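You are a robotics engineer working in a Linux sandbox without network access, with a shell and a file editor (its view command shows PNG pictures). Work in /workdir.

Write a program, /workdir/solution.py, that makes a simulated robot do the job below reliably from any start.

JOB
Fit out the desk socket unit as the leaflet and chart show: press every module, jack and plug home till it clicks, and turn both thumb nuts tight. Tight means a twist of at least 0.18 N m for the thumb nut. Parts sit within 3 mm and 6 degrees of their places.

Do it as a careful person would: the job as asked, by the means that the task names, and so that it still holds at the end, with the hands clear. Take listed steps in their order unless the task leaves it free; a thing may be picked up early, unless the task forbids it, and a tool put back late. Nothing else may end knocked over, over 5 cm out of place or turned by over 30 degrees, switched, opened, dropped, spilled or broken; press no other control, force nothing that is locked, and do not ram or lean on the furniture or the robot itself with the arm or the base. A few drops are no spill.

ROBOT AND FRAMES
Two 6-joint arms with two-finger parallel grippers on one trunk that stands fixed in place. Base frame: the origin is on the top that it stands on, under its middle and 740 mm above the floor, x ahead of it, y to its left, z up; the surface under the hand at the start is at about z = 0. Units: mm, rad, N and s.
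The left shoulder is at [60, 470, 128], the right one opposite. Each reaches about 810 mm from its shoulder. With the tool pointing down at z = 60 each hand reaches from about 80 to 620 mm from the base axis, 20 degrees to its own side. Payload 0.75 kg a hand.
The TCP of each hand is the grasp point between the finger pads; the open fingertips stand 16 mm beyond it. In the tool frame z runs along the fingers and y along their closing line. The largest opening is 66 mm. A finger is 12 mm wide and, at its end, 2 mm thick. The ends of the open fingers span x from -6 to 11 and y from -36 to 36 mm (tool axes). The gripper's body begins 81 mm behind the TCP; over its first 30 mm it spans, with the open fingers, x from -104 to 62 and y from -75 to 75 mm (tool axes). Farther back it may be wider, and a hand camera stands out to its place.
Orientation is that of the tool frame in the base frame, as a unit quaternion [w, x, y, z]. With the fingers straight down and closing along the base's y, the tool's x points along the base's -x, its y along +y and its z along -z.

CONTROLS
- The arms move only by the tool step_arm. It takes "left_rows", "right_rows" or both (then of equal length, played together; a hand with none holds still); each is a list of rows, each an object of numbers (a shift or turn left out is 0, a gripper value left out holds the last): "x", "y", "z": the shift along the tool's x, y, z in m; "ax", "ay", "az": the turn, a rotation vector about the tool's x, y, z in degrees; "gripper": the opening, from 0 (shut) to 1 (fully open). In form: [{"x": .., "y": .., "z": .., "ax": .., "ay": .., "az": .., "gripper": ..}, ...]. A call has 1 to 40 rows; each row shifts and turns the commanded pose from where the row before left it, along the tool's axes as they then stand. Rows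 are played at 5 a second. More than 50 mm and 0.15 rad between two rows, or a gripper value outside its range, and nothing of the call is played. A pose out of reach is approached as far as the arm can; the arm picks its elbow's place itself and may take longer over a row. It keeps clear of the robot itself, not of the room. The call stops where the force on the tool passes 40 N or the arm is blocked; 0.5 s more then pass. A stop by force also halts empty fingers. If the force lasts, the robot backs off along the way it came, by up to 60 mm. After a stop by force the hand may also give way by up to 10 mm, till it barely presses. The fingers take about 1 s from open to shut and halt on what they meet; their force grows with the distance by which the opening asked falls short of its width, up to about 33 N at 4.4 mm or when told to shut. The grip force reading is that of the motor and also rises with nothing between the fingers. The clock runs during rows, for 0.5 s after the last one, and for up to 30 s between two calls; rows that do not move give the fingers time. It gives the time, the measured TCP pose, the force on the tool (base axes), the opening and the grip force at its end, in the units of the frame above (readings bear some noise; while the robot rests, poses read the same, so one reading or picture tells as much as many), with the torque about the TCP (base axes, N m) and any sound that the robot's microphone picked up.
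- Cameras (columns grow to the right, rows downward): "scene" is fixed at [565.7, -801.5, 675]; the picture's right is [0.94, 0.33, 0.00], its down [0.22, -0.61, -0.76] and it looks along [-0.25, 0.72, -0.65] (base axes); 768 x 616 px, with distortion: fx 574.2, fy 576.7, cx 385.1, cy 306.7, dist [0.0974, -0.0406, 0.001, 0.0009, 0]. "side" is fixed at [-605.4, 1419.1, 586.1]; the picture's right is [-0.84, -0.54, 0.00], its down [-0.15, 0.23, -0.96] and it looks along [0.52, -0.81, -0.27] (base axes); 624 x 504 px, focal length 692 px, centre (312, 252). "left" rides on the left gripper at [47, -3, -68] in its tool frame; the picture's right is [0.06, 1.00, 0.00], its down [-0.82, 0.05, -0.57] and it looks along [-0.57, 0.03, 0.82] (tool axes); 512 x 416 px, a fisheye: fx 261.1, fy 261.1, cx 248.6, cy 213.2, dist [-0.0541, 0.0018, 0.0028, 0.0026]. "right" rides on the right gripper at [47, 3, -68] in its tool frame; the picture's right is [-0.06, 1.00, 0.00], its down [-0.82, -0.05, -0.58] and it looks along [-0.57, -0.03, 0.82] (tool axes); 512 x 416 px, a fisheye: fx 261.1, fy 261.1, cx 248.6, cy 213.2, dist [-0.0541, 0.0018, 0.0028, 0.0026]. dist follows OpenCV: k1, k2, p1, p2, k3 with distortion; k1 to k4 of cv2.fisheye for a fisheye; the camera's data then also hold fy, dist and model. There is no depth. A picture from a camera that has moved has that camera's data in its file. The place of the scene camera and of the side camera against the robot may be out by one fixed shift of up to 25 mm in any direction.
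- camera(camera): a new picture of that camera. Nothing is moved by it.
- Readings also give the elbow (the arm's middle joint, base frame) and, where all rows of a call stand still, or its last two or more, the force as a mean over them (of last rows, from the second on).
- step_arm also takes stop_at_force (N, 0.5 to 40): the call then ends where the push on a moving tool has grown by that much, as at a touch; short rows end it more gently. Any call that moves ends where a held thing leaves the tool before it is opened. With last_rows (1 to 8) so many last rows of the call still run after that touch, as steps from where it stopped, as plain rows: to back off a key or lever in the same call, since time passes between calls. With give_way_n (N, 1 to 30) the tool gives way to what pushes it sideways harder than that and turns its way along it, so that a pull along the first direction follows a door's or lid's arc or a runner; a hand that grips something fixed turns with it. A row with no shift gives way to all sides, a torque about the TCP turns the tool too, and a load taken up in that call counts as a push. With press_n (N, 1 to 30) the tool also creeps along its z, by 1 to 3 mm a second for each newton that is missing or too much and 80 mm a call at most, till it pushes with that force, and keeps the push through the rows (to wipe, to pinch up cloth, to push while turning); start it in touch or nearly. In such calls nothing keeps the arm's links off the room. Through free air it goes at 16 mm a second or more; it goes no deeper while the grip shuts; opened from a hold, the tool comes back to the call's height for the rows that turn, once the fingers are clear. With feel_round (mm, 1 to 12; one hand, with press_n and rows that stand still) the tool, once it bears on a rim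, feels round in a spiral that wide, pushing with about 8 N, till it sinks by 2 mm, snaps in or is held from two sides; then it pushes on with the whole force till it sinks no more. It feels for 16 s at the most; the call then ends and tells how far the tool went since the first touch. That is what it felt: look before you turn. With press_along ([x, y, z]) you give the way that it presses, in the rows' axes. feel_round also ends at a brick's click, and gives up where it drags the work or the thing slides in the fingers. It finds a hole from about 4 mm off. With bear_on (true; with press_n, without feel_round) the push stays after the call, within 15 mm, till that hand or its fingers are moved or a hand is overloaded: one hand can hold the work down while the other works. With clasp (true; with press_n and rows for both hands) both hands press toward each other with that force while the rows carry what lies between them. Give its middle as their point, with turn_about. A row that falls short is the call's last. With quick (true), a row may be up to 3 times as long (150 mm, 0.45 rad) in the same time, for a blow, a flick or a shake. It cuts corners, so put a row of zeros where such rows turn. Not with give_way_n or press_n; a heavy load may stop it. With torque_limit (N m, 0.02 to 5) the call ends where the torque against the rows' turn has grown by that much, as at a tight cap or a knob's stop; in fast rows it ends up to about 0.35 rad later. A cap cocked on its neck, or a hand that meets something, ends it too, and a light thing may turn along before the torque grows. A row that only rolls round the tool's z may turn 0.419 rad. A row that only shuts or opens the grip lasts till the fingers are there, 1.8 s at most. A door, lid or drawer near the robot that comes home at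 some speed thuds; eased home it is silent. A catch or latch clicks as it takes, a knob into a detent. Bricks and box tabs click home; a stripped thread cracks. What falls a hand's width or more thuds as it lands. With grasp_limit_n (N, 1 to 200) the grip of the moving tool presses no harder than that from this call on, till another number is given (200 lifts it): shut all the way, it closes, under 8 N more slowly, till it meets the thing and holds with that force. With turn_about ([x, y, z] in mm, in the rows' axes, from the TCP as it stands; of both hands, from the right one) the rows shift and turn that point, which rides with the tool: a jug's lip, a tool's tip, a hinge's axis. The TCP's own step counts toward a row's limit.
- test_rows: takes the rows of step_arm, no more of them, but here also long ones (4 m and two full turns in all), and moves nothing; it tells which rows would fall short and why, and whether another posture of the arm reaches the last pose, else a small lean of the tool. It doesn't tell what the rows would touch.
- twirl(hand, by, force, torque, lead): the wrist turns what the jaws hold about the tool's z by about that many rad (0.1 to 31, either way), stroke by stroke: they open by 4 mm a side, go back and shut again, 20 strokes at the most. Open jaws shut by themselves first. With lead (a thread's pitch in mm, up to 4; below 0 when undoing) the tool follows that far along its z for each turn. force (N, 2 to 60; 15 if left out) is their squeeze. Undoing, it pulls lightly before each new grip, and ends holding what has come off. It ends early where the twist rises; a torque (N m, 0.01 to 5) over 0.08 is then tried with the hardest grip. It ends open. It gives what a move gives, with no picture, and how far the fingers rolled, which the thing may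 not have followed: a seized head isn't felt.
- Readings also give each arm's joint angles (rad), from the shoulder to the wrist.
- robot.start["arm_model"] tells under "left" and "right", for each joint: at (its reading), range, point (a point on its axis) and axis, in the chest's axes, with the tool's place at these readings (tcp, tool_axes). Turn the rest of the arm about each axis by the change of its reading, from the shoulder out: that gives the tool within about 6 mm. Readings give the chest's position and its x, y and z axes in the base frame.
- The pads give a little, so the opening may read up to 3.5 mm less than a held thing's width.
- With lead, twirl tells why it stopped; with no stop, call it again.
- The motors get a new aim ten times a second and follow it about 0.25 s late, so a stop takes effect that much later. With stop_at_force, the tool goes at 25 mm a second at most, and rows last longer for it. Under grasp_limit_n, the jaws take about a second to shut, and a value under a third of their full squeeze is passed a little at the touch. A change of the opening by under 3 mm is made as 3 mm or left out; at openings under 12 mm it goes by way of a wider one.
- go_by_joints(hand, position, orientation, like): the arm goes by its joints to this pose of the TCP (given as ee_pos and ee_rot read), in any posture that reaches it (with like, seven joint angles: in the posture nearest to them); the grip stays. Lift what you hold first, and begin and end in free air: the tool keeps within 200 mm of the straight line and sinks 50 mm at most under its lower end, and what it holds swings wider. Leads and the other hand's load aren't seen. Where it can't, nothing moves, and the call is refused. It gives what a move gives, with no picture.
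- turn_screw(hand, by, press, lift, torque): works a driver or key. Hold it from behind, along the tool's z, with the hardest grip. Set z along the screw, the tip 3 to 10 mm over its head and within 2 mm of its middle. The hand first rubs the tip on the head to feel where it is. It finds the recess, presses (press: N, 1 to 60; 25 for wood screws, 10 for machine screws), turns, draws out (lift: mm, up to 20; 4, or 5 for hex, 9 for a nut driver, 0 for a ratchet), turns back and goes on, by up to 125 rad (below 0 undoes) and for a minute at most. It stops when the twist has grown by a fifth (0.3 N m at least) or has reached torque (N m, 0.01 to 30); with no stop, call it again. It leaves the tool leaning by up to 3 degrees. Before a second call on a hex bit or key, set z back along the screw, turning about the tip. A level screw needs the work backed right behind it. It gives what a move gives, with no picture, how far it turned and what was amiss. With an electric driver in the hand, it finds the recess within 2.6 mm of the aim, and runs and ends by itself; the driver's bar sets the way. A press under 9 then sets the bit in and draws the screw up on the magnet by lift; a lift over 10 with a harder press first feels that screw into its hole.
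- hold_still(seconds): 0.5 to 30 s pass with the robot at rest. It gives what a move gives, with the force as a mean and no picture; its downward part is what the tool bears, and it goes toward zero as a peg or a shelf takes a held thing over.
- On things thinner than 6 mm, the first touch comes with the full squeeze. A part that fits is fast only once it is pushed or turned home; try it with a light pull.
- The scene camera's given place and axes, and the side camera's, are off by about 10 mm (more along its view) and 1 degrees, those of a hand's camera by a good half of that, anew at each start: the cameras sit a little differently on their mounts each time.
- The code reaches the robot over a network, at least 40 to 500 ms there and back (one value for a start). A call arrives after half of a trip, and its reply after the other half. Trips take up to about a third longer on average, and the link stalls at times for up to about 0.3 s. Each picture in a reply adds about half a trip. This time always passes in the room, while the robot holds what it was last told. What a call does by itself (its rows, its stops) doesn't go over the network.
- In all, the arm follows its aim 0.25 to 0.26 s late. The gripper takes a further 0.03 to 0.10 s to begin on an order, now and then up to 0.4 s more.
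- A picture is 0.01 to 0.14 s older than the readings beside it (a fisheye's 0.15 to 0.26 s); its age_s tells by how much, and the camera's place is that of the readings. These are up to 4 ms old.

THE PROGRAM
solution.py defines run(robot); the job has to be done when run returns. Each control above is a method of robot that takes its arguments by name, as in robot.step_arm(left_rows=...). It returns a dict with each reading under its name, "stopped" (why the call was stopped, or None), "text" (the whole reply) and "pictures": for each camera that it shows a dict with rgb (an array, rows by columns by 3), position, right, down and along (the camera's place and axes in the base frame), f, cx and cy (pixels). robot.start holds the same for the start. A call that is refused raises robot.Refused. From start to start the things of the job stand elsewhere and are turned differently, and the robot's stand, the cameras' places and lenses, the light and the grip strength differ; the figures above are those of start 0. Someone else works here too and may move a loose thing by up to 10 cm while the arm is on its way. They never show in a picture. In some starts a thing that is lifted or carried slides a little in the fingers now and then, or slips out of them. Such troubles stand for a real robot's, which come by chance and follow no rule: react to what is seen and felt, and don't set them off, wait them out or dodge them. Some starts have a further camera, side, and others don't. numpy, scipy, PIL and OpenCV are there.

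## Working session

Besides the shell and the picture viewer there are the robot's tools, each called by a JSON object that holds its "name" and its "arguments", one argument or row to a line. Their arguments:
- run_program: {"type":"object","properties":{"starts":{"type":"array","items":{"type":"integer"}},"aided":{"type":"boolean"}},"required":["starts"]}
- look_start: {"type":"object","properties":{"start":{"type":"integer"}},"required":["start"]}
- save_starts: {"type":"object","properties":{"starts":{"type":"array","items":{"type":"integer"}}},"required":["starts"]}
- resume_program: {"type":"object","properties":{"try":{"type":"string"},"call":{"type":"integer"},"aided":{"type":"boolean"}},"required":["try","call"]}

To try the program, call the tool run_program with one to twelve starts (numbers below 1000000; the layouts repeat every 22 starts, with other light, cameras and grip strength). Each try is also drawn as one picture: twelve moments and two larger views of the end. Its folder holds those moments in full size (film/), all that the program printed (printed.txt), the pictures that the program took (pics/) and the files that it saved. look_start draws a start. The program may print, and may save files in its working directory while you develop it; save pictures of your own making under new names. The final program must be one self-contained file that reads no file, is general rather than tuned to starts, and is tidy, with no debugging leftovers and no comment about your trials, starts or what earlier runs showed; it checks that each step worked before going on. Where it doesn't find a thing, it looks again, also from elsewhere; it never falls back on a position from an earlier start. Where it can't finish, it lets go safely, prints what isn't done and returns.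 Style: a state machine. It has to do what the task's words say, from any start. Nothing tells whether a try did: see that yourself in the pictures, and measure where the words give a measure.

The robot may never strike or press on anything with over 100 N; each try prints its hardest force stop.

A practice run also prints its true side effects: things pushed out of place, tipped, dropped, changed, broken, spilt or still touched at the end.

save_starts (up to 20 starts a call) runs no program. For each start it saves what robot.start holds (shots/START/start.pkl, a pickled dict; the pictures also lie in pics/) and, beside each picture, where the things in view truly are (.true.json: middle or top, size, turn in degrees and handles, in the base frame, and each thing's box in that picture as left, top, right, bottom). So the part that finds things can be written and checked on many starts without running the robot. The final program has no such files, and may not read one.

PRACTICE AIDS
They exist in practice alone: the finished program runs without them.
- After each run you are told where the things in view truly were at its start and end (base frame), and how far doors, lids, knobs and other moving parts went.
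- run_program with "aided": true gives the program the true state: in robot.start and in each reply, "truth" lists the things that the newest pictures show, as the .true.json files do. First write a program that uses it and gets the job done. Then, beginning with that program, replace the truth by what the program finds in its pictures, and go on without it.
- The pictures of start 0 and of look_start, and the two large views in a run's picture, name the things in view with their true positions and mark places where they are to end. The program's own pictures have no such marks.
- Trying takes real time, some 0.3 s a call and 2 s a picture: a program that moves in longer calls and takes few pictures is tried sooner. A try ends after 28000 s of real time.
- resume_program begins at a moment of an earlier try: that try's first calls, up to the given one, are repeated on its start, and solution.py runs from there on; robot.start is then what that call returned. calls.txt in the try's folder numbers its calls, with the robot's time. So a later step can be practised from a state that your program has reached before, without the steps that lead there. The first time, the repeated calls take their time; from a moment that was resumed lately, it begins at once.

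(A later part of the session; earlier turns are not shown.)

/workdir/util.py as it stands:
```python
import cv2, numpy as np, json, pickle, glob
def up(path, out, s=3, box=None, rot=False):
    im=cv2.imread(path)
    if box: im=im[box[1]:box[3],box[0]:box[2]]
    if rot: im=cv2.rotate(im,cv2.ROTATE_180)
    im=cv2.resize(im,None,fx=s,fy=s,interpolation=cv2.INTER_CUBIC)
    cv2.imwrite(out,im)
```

View /workdir/v/m0.png

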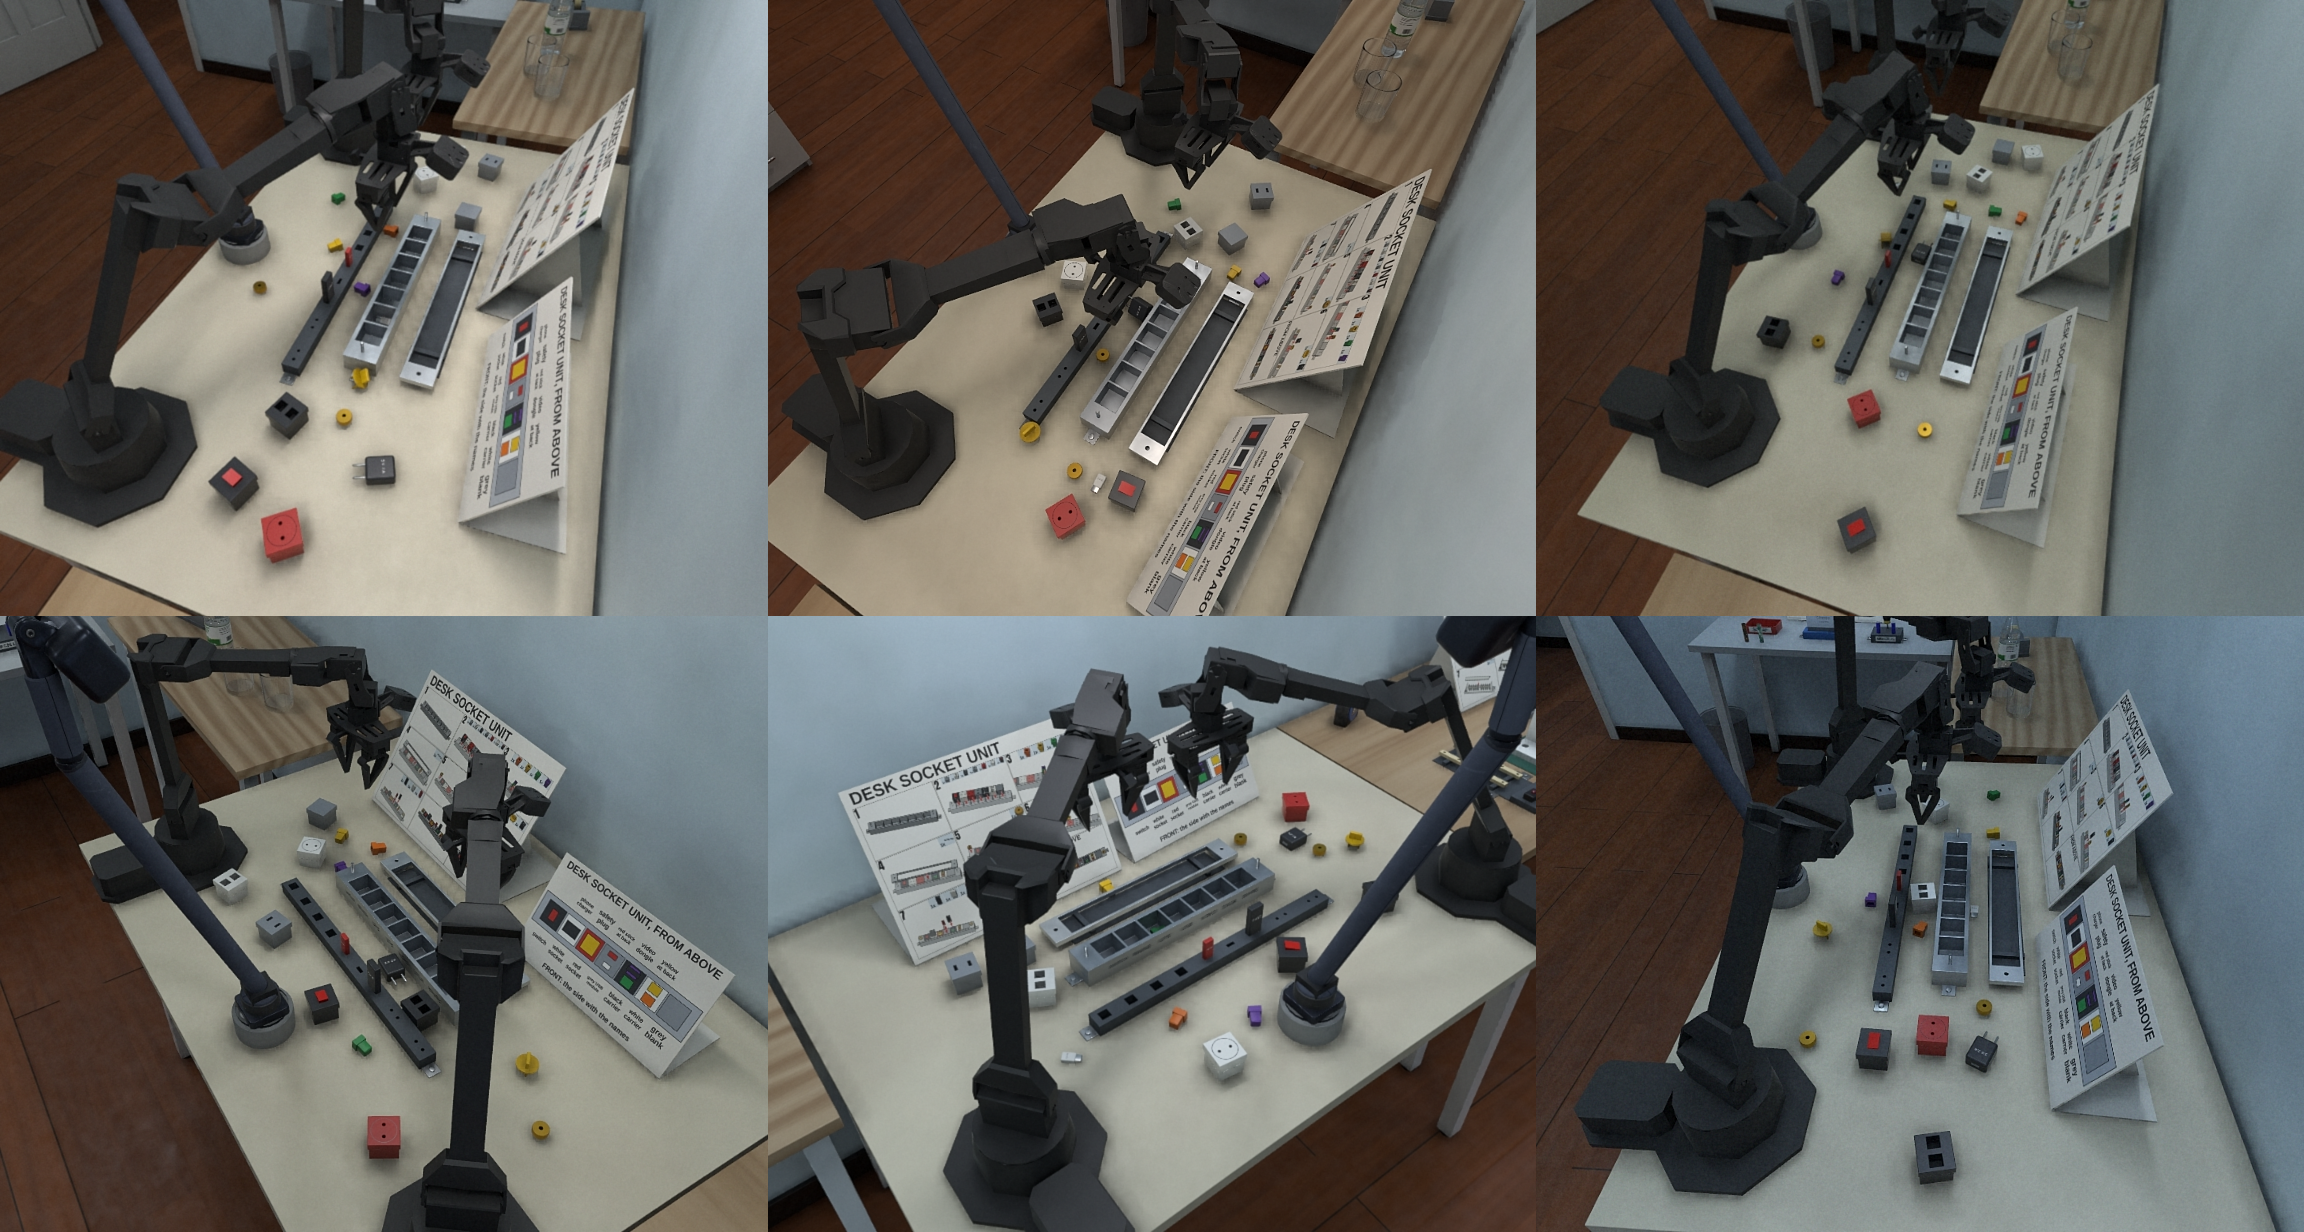

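View /workdir/v/m1.png

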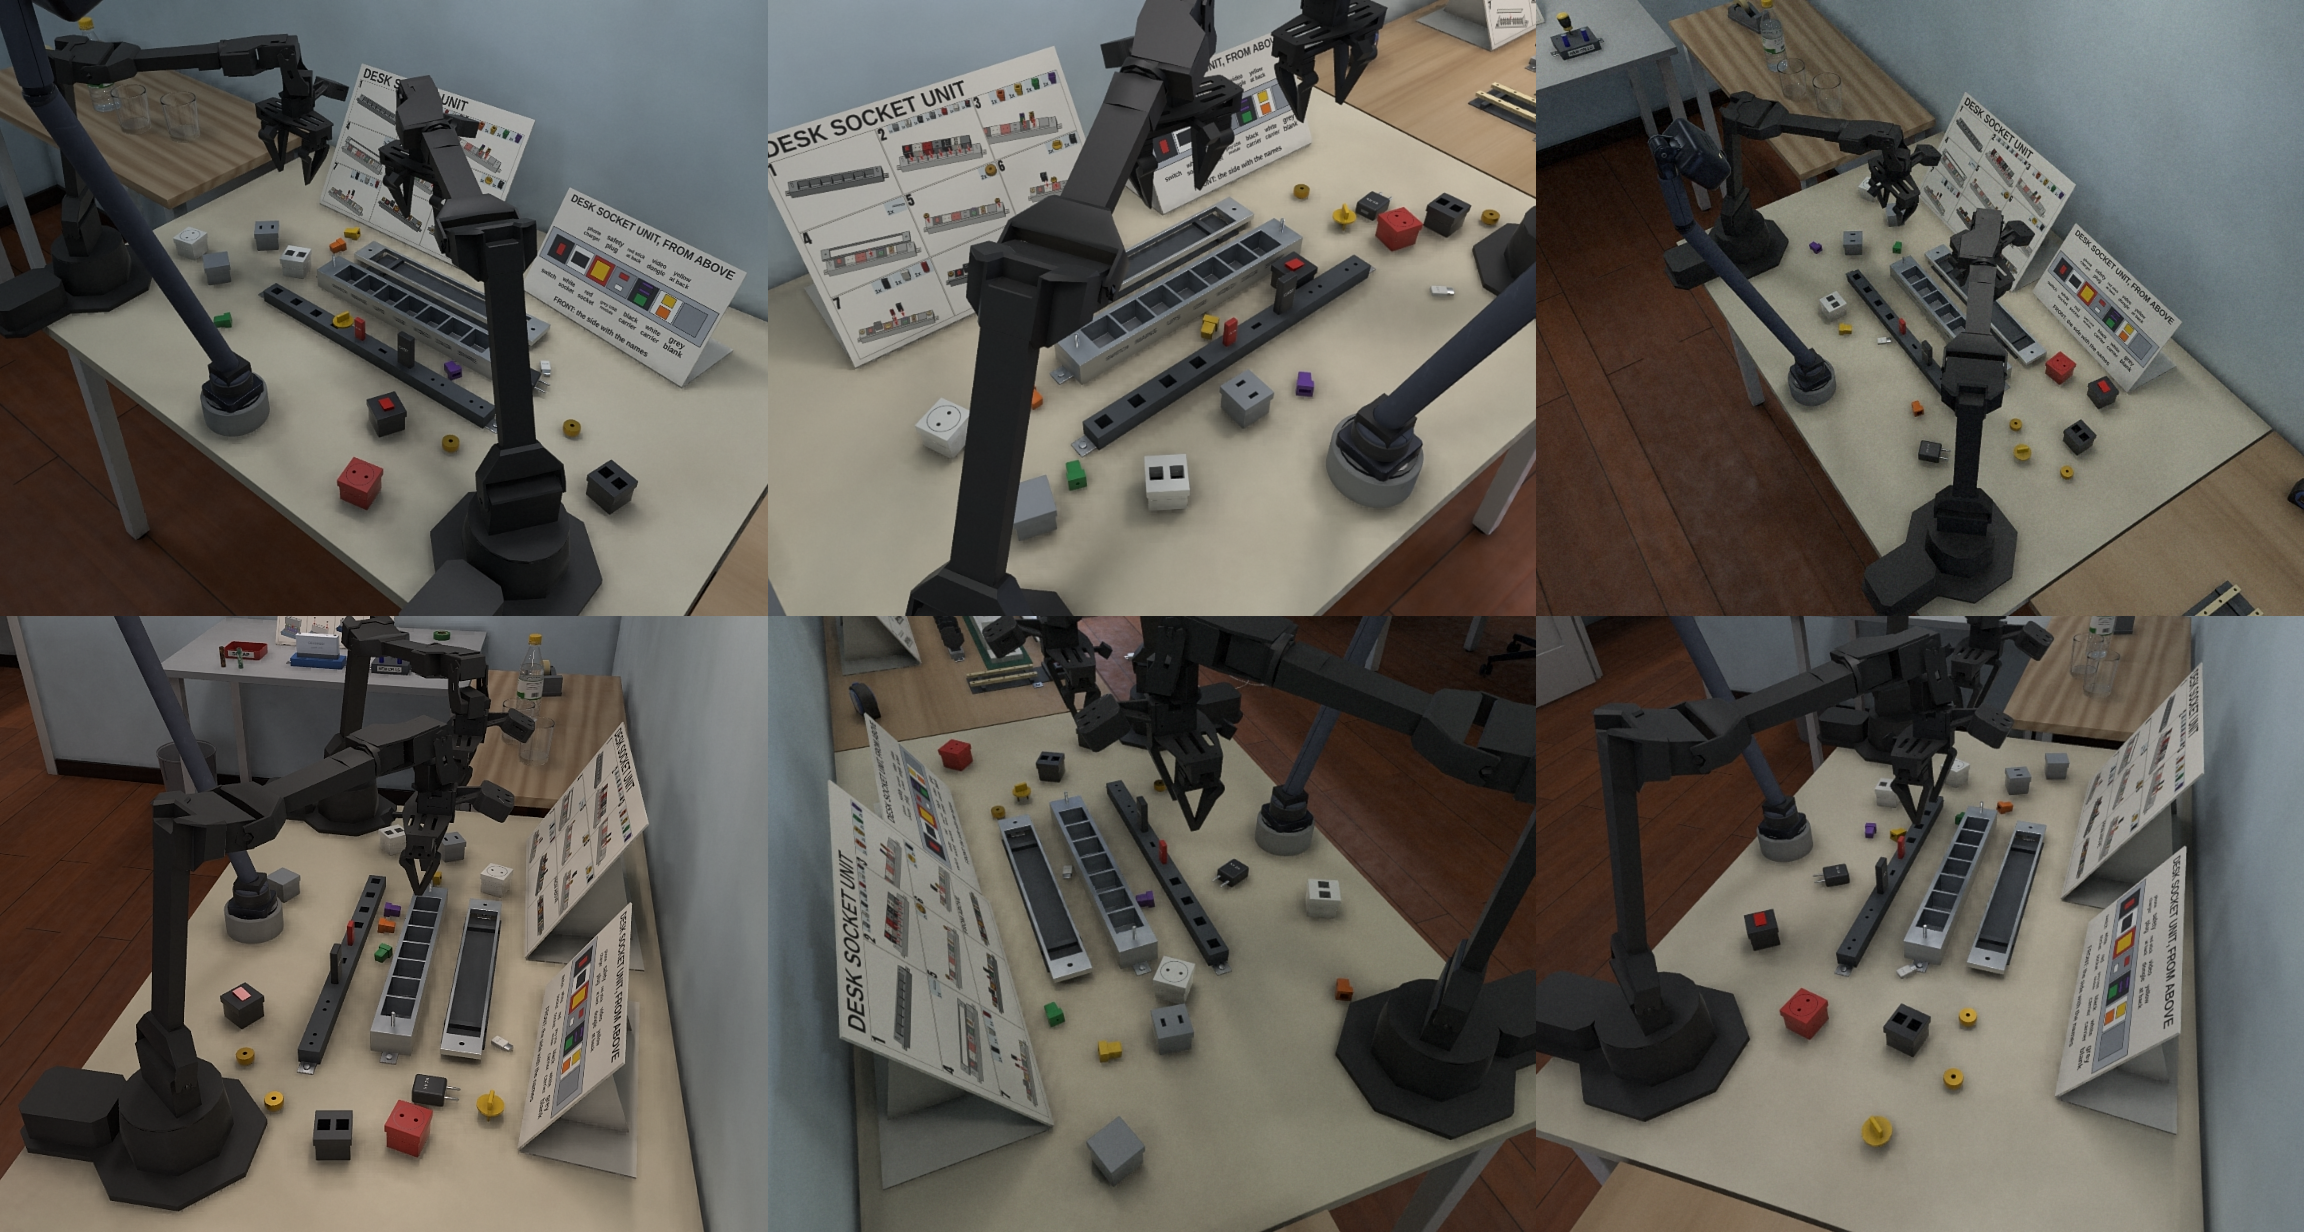

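View /workdir/v/m2.png

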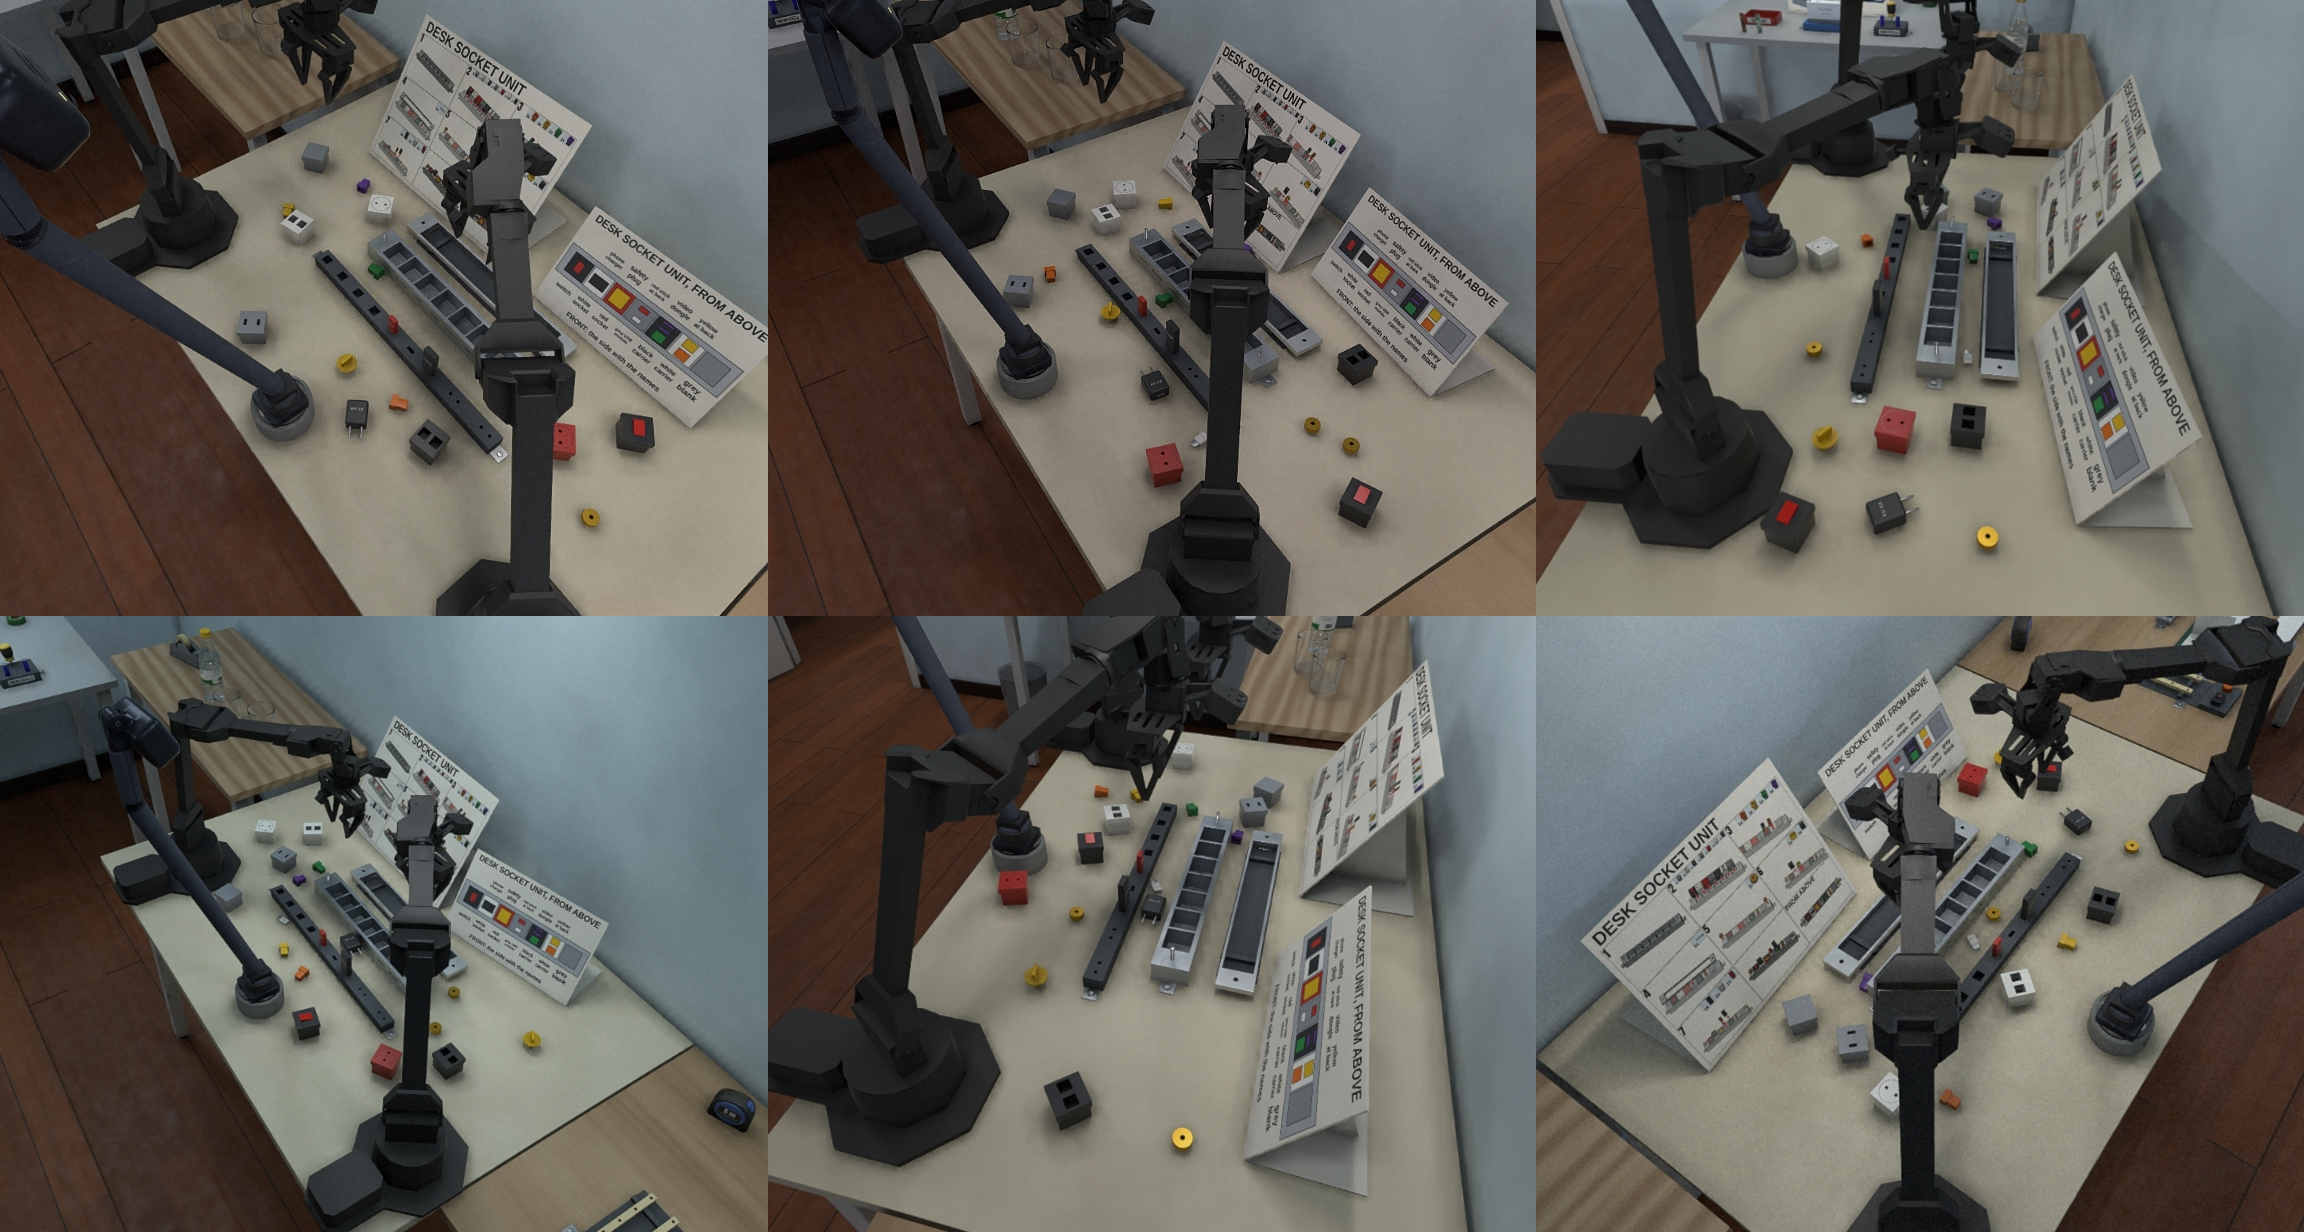

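```bash
cd /workdir; cat > solution.py <<'EOF'
import numpy as np, os, sys, time
from scipy.spatial.transform import Rotation as Rot
def Rq(q): return Rot.from_quat([q[1],q[2],q[3],q[0]]).as_matrix()
DOWN=np.diag([-1.,1,-1])
def Rz(d): return Rot.from_euler('z',d,degrees=True).as_matrix()
def Ry(d): return Rot.from_euler('y',d,degrees=True).as_matrix()
def rows_to(p0,R0,p1,R1,step=30,g=None):
    rv=Rot.from_matrix(R0.T@R1).as_rotvec()
    n=int(max(1,np.ceil(np.linalg.norm(p1-p0)/step),np.ceil(np.linalg.norm(rv)/0.12)))
    rows=[];R=R0
    for i in range(n):
        d=R.T@(p1-p0)/n/1000; a=np.degrees(rv/n)
        r=dict(x=d[0],y=d[1],z=d[2],ax=a[0],ay=a[1],az=a[2])
        if g is not None: r['gripper']=g
        rows.append({k:float(v) for k,v in r.items()}); R=R@Rot.from_rotvec(rv/n).as_matrix()
    return rows
def run(robot):
    print(os.getcwd(), sys.version, os.cpu_count())
    s=robot.start
    cmd={h:(np.array(s[h+'_ee_pos']),Rq(s[h+'_ee_rot'])) for h in('left','right')}
    def go(h,p,R,**k):
        p=np.array(p,float)
        t=time.time()
        r=robot.step_arm(**{h+'_rows':rows_to(*cmd[h],p,R,**k)})
        cmd[h]=(p,R)
        e=np.array(r[h+'_ee_pos'])-p
        print(h,p,'err',e.round(1),np.degrees(Rot.from_matrix(Rq(r[h+'_ee_rot'])@R.T).as_rotvec()).round(2),r[h+'_ft_force'],r['stopped'],list(r['pictures']),'t',r['t'],'real %.1f'%(time.time()-t))
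        return r
    r=go('left',[330,255,200],DOWN)
    print(r['text']); print(r.keys())
    t=time.time(); r=robot.camera(camera='left'); print(r['text'], time.time()-t); print(r.keys()); print(r.get('truth'))
    go('right',[300,-250,220],DOWN)
    go('right',[470,-290,130],Ry(-20)@DOWN); robot.camera(camera='right')
    go('right',[470,-220,130],Ry(-20)@DOWN); robot.camera(camera='right')
    go('right',[470,-360,130],Ry(-20)@DOWN); robot.camera(camera='right')
    go('right',[300,-300,220],DOWN)
    for y,z in [(160,120),(60,120),(60,200),(160,200),(-10,120),(-10,200)]:
        go('left',[480+(z-120)*0.5,y,z],Ry(-20)@DOWN); robot.camera(camera='left')
    for y in [120,0,-120]:
        go('left',[300,y,110],DOWN); robot.camera(camera='left')
    robot.camera(camera='scene')
EOF
```

```text
(no output)
```

{"name": "run_program", "arguments": {
  "starts": [0],
  "aided": true
}}

```text
start 0: the program ran to its end; ended at 43 s after 29 calls; force stops 1, the hardest at 48 N; side effects: none; picture: runs/003_start0/film.png
truly, at the start (base frame, mm): top frame middle [445.0, -15.0, 17.0], turned -90.0 degrees; switch module middle [444.0, -270.0, 24.0], turned -92.0 degrees; socket module middle [434.0, 233.0, 21.0], turned 162.0 degrees; socket module middle [464.0, -457.0, 21.0], turned 51.0 degrees; charging module middle [73.0, 151.0, 21.0], turned -139.0 degrees; jack carrier middle [453.0, -371.0, 21.0], turned -135.0 degrees; jack carrier middle [415.0, 333.0, 21.0], turned 125.0 degrees; blank module middle [104.0, 253.0, 21.0], turned -152.0 degrees; network jack middle [339.0, 371.0, 9.0], turned 66.0 degrees; video jack middle [292.0, 197.0, 9.0], turned 101.0 degrees; network jack middle [198.0, 174.0, 9.0], turned 64.0 degrees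; audio jack middle [142.0, -95.0, 9.0], turned -145.0 degrees; memory stick middle [235.0, 5.0, 40.0], turned -90.0 degrees; receiver dongle middle [283.0, -248.0, 4.0], turned 116.0 degrees; video dongle middle [235.0, -95.0, 50.0], turned -90.0 degrees; phone charger middle [322.0, -352.0, 12.0], turned 32.0 degrees
truly, at the end (base frame, mm): top frame middle [445.0, -15.0, 17.0], turned -90.0 degrees; switch module middle [444.0, -270.0, 24.0], turned -92.0 degrees; socket module middle [434.0, 233.0, 21.0], turned 162.0 degrees; socket module middle [464.0, -457.0, 21.0], turned 51.0 degrees; charging module middle [73.0, 151.0, 21.0], turned -139.0 degrees; jack carrier middle [453.0, -371.0, 21.0], turned -135.0 degrees; jack carrier middle [415.0, 333.0, 21.0], turned 125.0 degrees; blank module middle [104.0, 253.0, 21.0], turned -152.0 degrees; network jack middle [339.0, 371.0, 9.0], turned 66.0 degrees; video jack middle [292.0, 197.0, 9.0], turned 101.0 degrees; network jack middle [198.0, 174.0, 9.0], turned 64.0 degrees; audio jack middle [142.0, -95.0, 9.0], turned -145.0 degrees; memory stick middle [235.0, 5.0, 40.0], turned -90.0 degrees; receiver dongle middle [283.0, -248.0, 4.0], turned 116.0 degrees; video dongle middle [235.0, -95.0, 50.0], turned -90.0 degrees; phone charger middle [322.0, -352.0, 12.0], turned 32.0 degrees
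-2.0, 19.0]}, {'name': 'network jack', 'centre': [198.0, 174.0, 9.0], 'size': [21.0, 18.0, 29.0], 'yaw': 64.0, 'tilt': 84, 'foot_top_z': [-2.0, 19.0]}, {'name': 'audio jack', 'centre': [142.0, -95.0, 9.0], 'size': [21.0, 18.0, 29.0], 'yaw': -145.0, 'tilt': 84, 'foot_top_z': [-2.0, 19.0]}, {'name': 'memory stick', 'centre': [235.0, 5.0, 40.0], 'size': [18.0, 9.0, 49.0], 'yaw': -90.0, 'tilt': 0, 'foot_top_z': [15.0, 64.0]}, {'name': 'receiver dongle', 'centre': [283.0, -248.0, 4.0], 'size': [16.0, 8.0, 31.0], 'yaw': 116.0, 'tilt': 90, 'foot_top_z': [0.0, 8.0]}, {'name': 'video dongle', 'centre': [235.0, -95.0, 50.0], 'size': [28.0, 12.0, 69.0], 'yaw': -90.0, 'tilt': 0, 'foot_top_z': [15.0, 84.0]}, {'name': 'phone charger', 'centre': [322.0, -352.0, 12.0], 'size': [36.0, 23.0, 63.0], 'yaw': 32.0, 'tilt': 90, 'foot_top_z': [0.0, 23.0]}]
right [ 300. -250.  220.] err [-0.4  1.7 -0.9] [0.   0.34 0.  ] [3.6, 2.4, 1.4] None [] t 4.9 real 1.3
right [ 470. -290.  130.] err [-6.   1.   0.3] [0.81 0.89 0.03] [-2.1, -1.2, 0.6] None [] t 7.5 real 1.1
right [ 470. -220.  130.] err [-3.7 -1.7  0. ] [0.79 0.42 0.14] [-3.1, -1.7, 0.0] None [] t 9.9 real 1.0
right [ 470. -360.  130.] err [-0.2  0.6 -6.5] [ 0.6   1.   -0.13] [3.1, 2.5, -0.4] None [] t 12.7 real 1.7
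right [ 300. -300.  220.] err [-0.5 -1.3 -5.4] [0.23 0.8  0.  ] [-0.3, 0.4, -2.4] None [] t 16.1 real 1.5
left [480. 160. 120.] err [-0.5  2.4  2.1] [0.17 0.42 0.38] [-2.6, 2.5, -0.7] None [] t 18.8 real 1.3
left [480.  60. 120.] err [-3.4 -0.5 -0.6] [ 0.13  0.19 -0.09] [-3.7, 4.7, -0.8] None [] t 21.4 real 1.2
left [520.  60. 200.] err [-14.8   0.4 -30. ] [ 0.72  0.66 -0.11] [-2.2, 1.3, 0.9] None [] t 24.0 real 1.0
left [520. 160. 200.] err [-11.6  -1.4 -37.4] [0.88 1.11 0.27] [5.2, -4.4, 0.8] None [] t 26.8 real 1.4
left [480. -10. 120.] err [-17.3   1.7 -35. ] [ 1.1   0.77 -0.27] [-0.1, 0.1, -0.2] None [] t 30.2 real 2.3
left [520. -10. 200.] err [ -56.5    0.8 -119.9] [ 1.23  0.89 -0.37] [-0.1, -0.8, -3.3] None [] t 32.2 real 1.1
left [300. 120. 110.] err [ 77.9 -44.9 -56.5] [ -2.76 -12.87   1.95] [-1.2, 2.1, -1.3] stopped in row 8 (left hand): the force on the tool passed its limit at 48 N (the readings are from after the stop); the commanded pose is now the measured one [] t 35.5 real 1.9
left [300.   0. 110.] err [ 80.7 -51.9 -49.4] [ -2.41 -12.75   1.95] [-0.8, -1.4, 0.9] None [] t 38.5 real 1.1
left [ 300. -120.  110.] err [ 82.5  60.4 -50.9] [ -2.18 -12.75   2.07] [-1.4, 2.4, 0.1] None [] t 40.9 real 1.2
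```

```bash
cd /workdir; ls -R runs/003_start0 | head -70; cut -c1-400 runs/003_start0/printed.txt | head -60; cut -c1-200 runs/003_start0/calls.txt | head -8
```

```text
runs/003_start0:
calls.txt
film
film.png
pics
printed.txt
solution.py

runs/003_start0/film:
00_0s.png
01_7s.png
02_13s.png
03_13s.png
04_19s.png
05_24s.png
06_30s.png
07_36s.png
08_41s.png
09_41s.png
10_42s.png
11_43s.png

runs/003_start0/pics:
000_left.json
000_left.png
000_right.json
000_right.png
000_scene.json
000_scene.png
000_side.json
000_side.png
002_left.json
002_left.png
006_right.json
006_right.png
008_right.json
008_right.png
011_right.json
011_right.png
015_left.json
015_left.png
017_left.json
017_left.png
020_left.json
020_left.png
022_left.json
022_left.png
025_left.json
025_left.png
027_left.json
027_left.png
030_left.json
030_left.png
032_left.json
032_left.png
035_left.json
035_left.png
036_scene.json
036_scene.png
/workdir/runs/003_start0 3.13.15 (main, Aug  5 2026, 12:25:43) [GCC 15.3.0] 2
left [330. 255. 200.] err [ 2.1 -0.7 -1.4] [ 0.57  0.57 -0.23] [2.3, -2.4, -0.1] None [] t 1.4 real 0.9
t: 1.4
left_ee_pos: [332.1, 254.3, 198.6]
left_ee_rot: [-0.005, 0.002, 1.0, 0.005]
left_ft_force: [2.3, -2.4, -0.1]
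left_torque: [0.05, 0.02, 0.0]
left_width: 65.9
left_finger_force: 0.1
left_joint angles: [0.67, -0.026, 0.0, 1.7, 0.0, 1.482, 0.667]
left_elbow: [101.0, 438.1, 429.0]
right_ee_pos: [287.0, -32.7, 261.3]
right_ee_rot: [-0.004, -0.002, 1.0, -0.008]
right_ft_force: [1.8, 4.4, 3.2]
right_torque: [-0.13, 0.02, -0.01]
right_width: 65.9
right_finger_force: 0.1
right_joint angles: [1.093, 0.62, 0.0, 0.525, 0.0, 2.014, 1.087]
right_elbow: [163.0, -271.9, 338.1]
left joints allow a turn about the tool's z of: [3.665, -2.269]
chest position: [0.1, 0.0, 128.0]
chest axes: [[1.0, 0.0, 0.0], [0.0, 1.0, 0.0], [0.0, 0.0, 1.0]]
dict_keys(['stopped', 'text', 't', 'left_ee_pos', 'left_ee_rot', 'left_ft_force', 'left_torque', 'left_width', 'left_finger_force', 'left_joint angles', 'left_elbow', 'right_ee_pos', 'right_ee_rot', 'right_ft_force', 'right_torque', 'right_width', 'right_finger_force', 'right_joint angles', 'right_elbow', "left joints allow a turn about the tool's z of", 'chest position', 'chest axes', 'truth', 'p
taken 0.9750044345855713
dict_keys(['stopped', 'text', 'taken', 'truth', 'pictures'])
[{'name': 'top frame', 'centre': [445.0, -15.0, 17.0], 'size': [406.0, 58.0, 10.0], 'yaw': -90.0, 'tilt': 0, 'foot_top_z': [12.0, 22.0]}, {'name': 'switch module', 'centre': [444.0, -270.0, 24.0], 'size': [47.0, 47.0, 48.0], 'yaw': -92.0, 'tilt': 0, 'foot_top_z': [0.0, 48.0]}, {'name': 'socket module', 'centre': [434.0, 233.0, 21.0], 'size': [47.0, 47.0, 42.0], 'yaw': 162.0, 'tilt': 0, 'foot_top_z
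right [ 300. -250.  220.] err [-0.4  1.7 -0.9] [0.   0.34 0.  ] [3.6, 2.4, 1.4] None [] t 4.9 real 1.3
right [ 470. -290.  130.] err [-6.   1.   0.3] [0.81 0.89 0.03] [-2.1, -1.2, 0.6] None [] t 7.5 real 1.1
right [ 470. -220.  130.] err [-3.7 -1.7  0. ] [0.79 0.42 0.14] [-3.1, -1.7, 0.0] None [] t 9.9 real 1.0
right [ 470. -360.  130.] err [-0.2  0.6 -6.5] [ 0.6   1.   -0.13] [3.1, 2.5, -0.4] None [] t 12.7 real 1.7
right [ 300. -300.  220.] err [-0.5 -1.3 -5.4] [0.23 0.8  0.  ] [-0.3, 0.4, -2.4] None [] t 16.1 real 1.5
left [480. 160. 120.] err [-0.5  2.4  2.1] [0.17 0.42 0.38] [-2.6, 2.5, -0.7] None [] t 18.8 real 1.3
left [480.  60. 120.] err [-3.4 -0.5 -0.6] [ 0.13  0.19 -0.09] [-3.7, 4.7, -0.8] None [] t 21.4 real 1.2
left [520.  60. 200.] err [-14.8   0.4 -30. ] [ 0.72  0.66 -0.11] [-2.2, 1.3, 0.9] None [] t 24.0 real 1.0
left [520. 160. 200.] err [-11.6  -1.4 -37.4] [0.88 1.11 0.27] [5.2, -4.4, 0.8] None [] t 26.8 real 1.4
left [480. -10. 120.] err [-17.3   1.7 -35. ] [ 1.1   0.77 -0.27] [-0.1, 0.1, -0.2] None [] t 30.2 real 2.3
left [520. -10. 200.] err [ -56.5    0.8 -119.9] [ 1.23  0.89 -0.37] [-0.1, -0.8, -3.3] None [] t 32.2 real 1.1
left [300. 120. 110.] err [ 77.9 -44.9 -56.5] [ -2.76 -12.87   1.95] [-1.2, 2.1, -1.3] stopped in row 8 (left hand): the force on the tool passed its limit at 48 N (the readings are from after the stop); the commanded pose is now the measured one [] t 35.5 real 1.9
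left [300.   0. 110.] err [ 80.7 -51.9 -49.4] [ -2.41 -12.75   1.95] [-0.8, -1.4, 0.9] None [] t 38.5 real 1.1
left [ 300. -120.  110.] err [ 82.5  60.4 -50.9] [ -2.18 -12.75   2.07] [-1.4, 2.4, 0.1] None [] t 40.9 real 1.2
1 1.4 s step_arm
2 1.9 s camera
3 4.9 s step_arm
4 7.5 s step_arm
5 8.0 s camera
6 9.9 s step_arm
7 10.4 s camera
8 12.7 s step_arm
```

View /workdir/runs/003_start0/film.png

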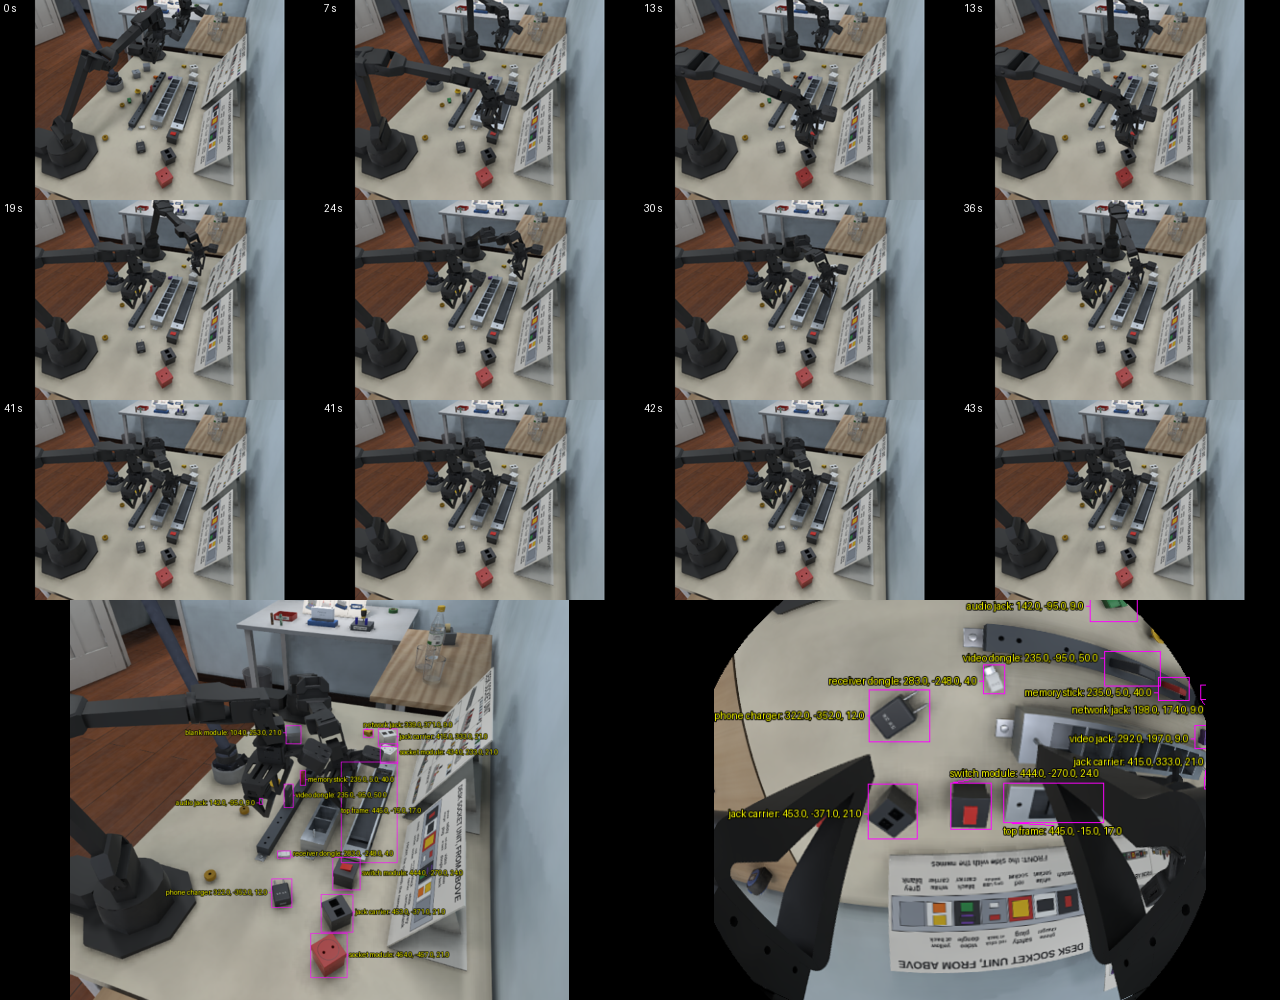

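```bash
cd /workdir; python3 -c "
from util import *
d='runs/003_start0/pics/'
def m(fs,out,s=2,n=2):
    ims=[cv2.resize(cv2.rotate(cv2.imread(d+f+'.png'),cv2.ROTATE_180),None,fx=s,fy=s,interpolation=cv2.INTER_CUBIC) for f in fs]
    cv2.imwrite(out,np.vstack([np.hstack(ims[i:i+n]) for i in range(0,len(ims),n)]))
m(['006_right','011_right','015_left','017_left'],'v/a.png')
m(['020_left','022_left','025_left','032_left'],'v/b.png')
"
```

```text
(no output)
```

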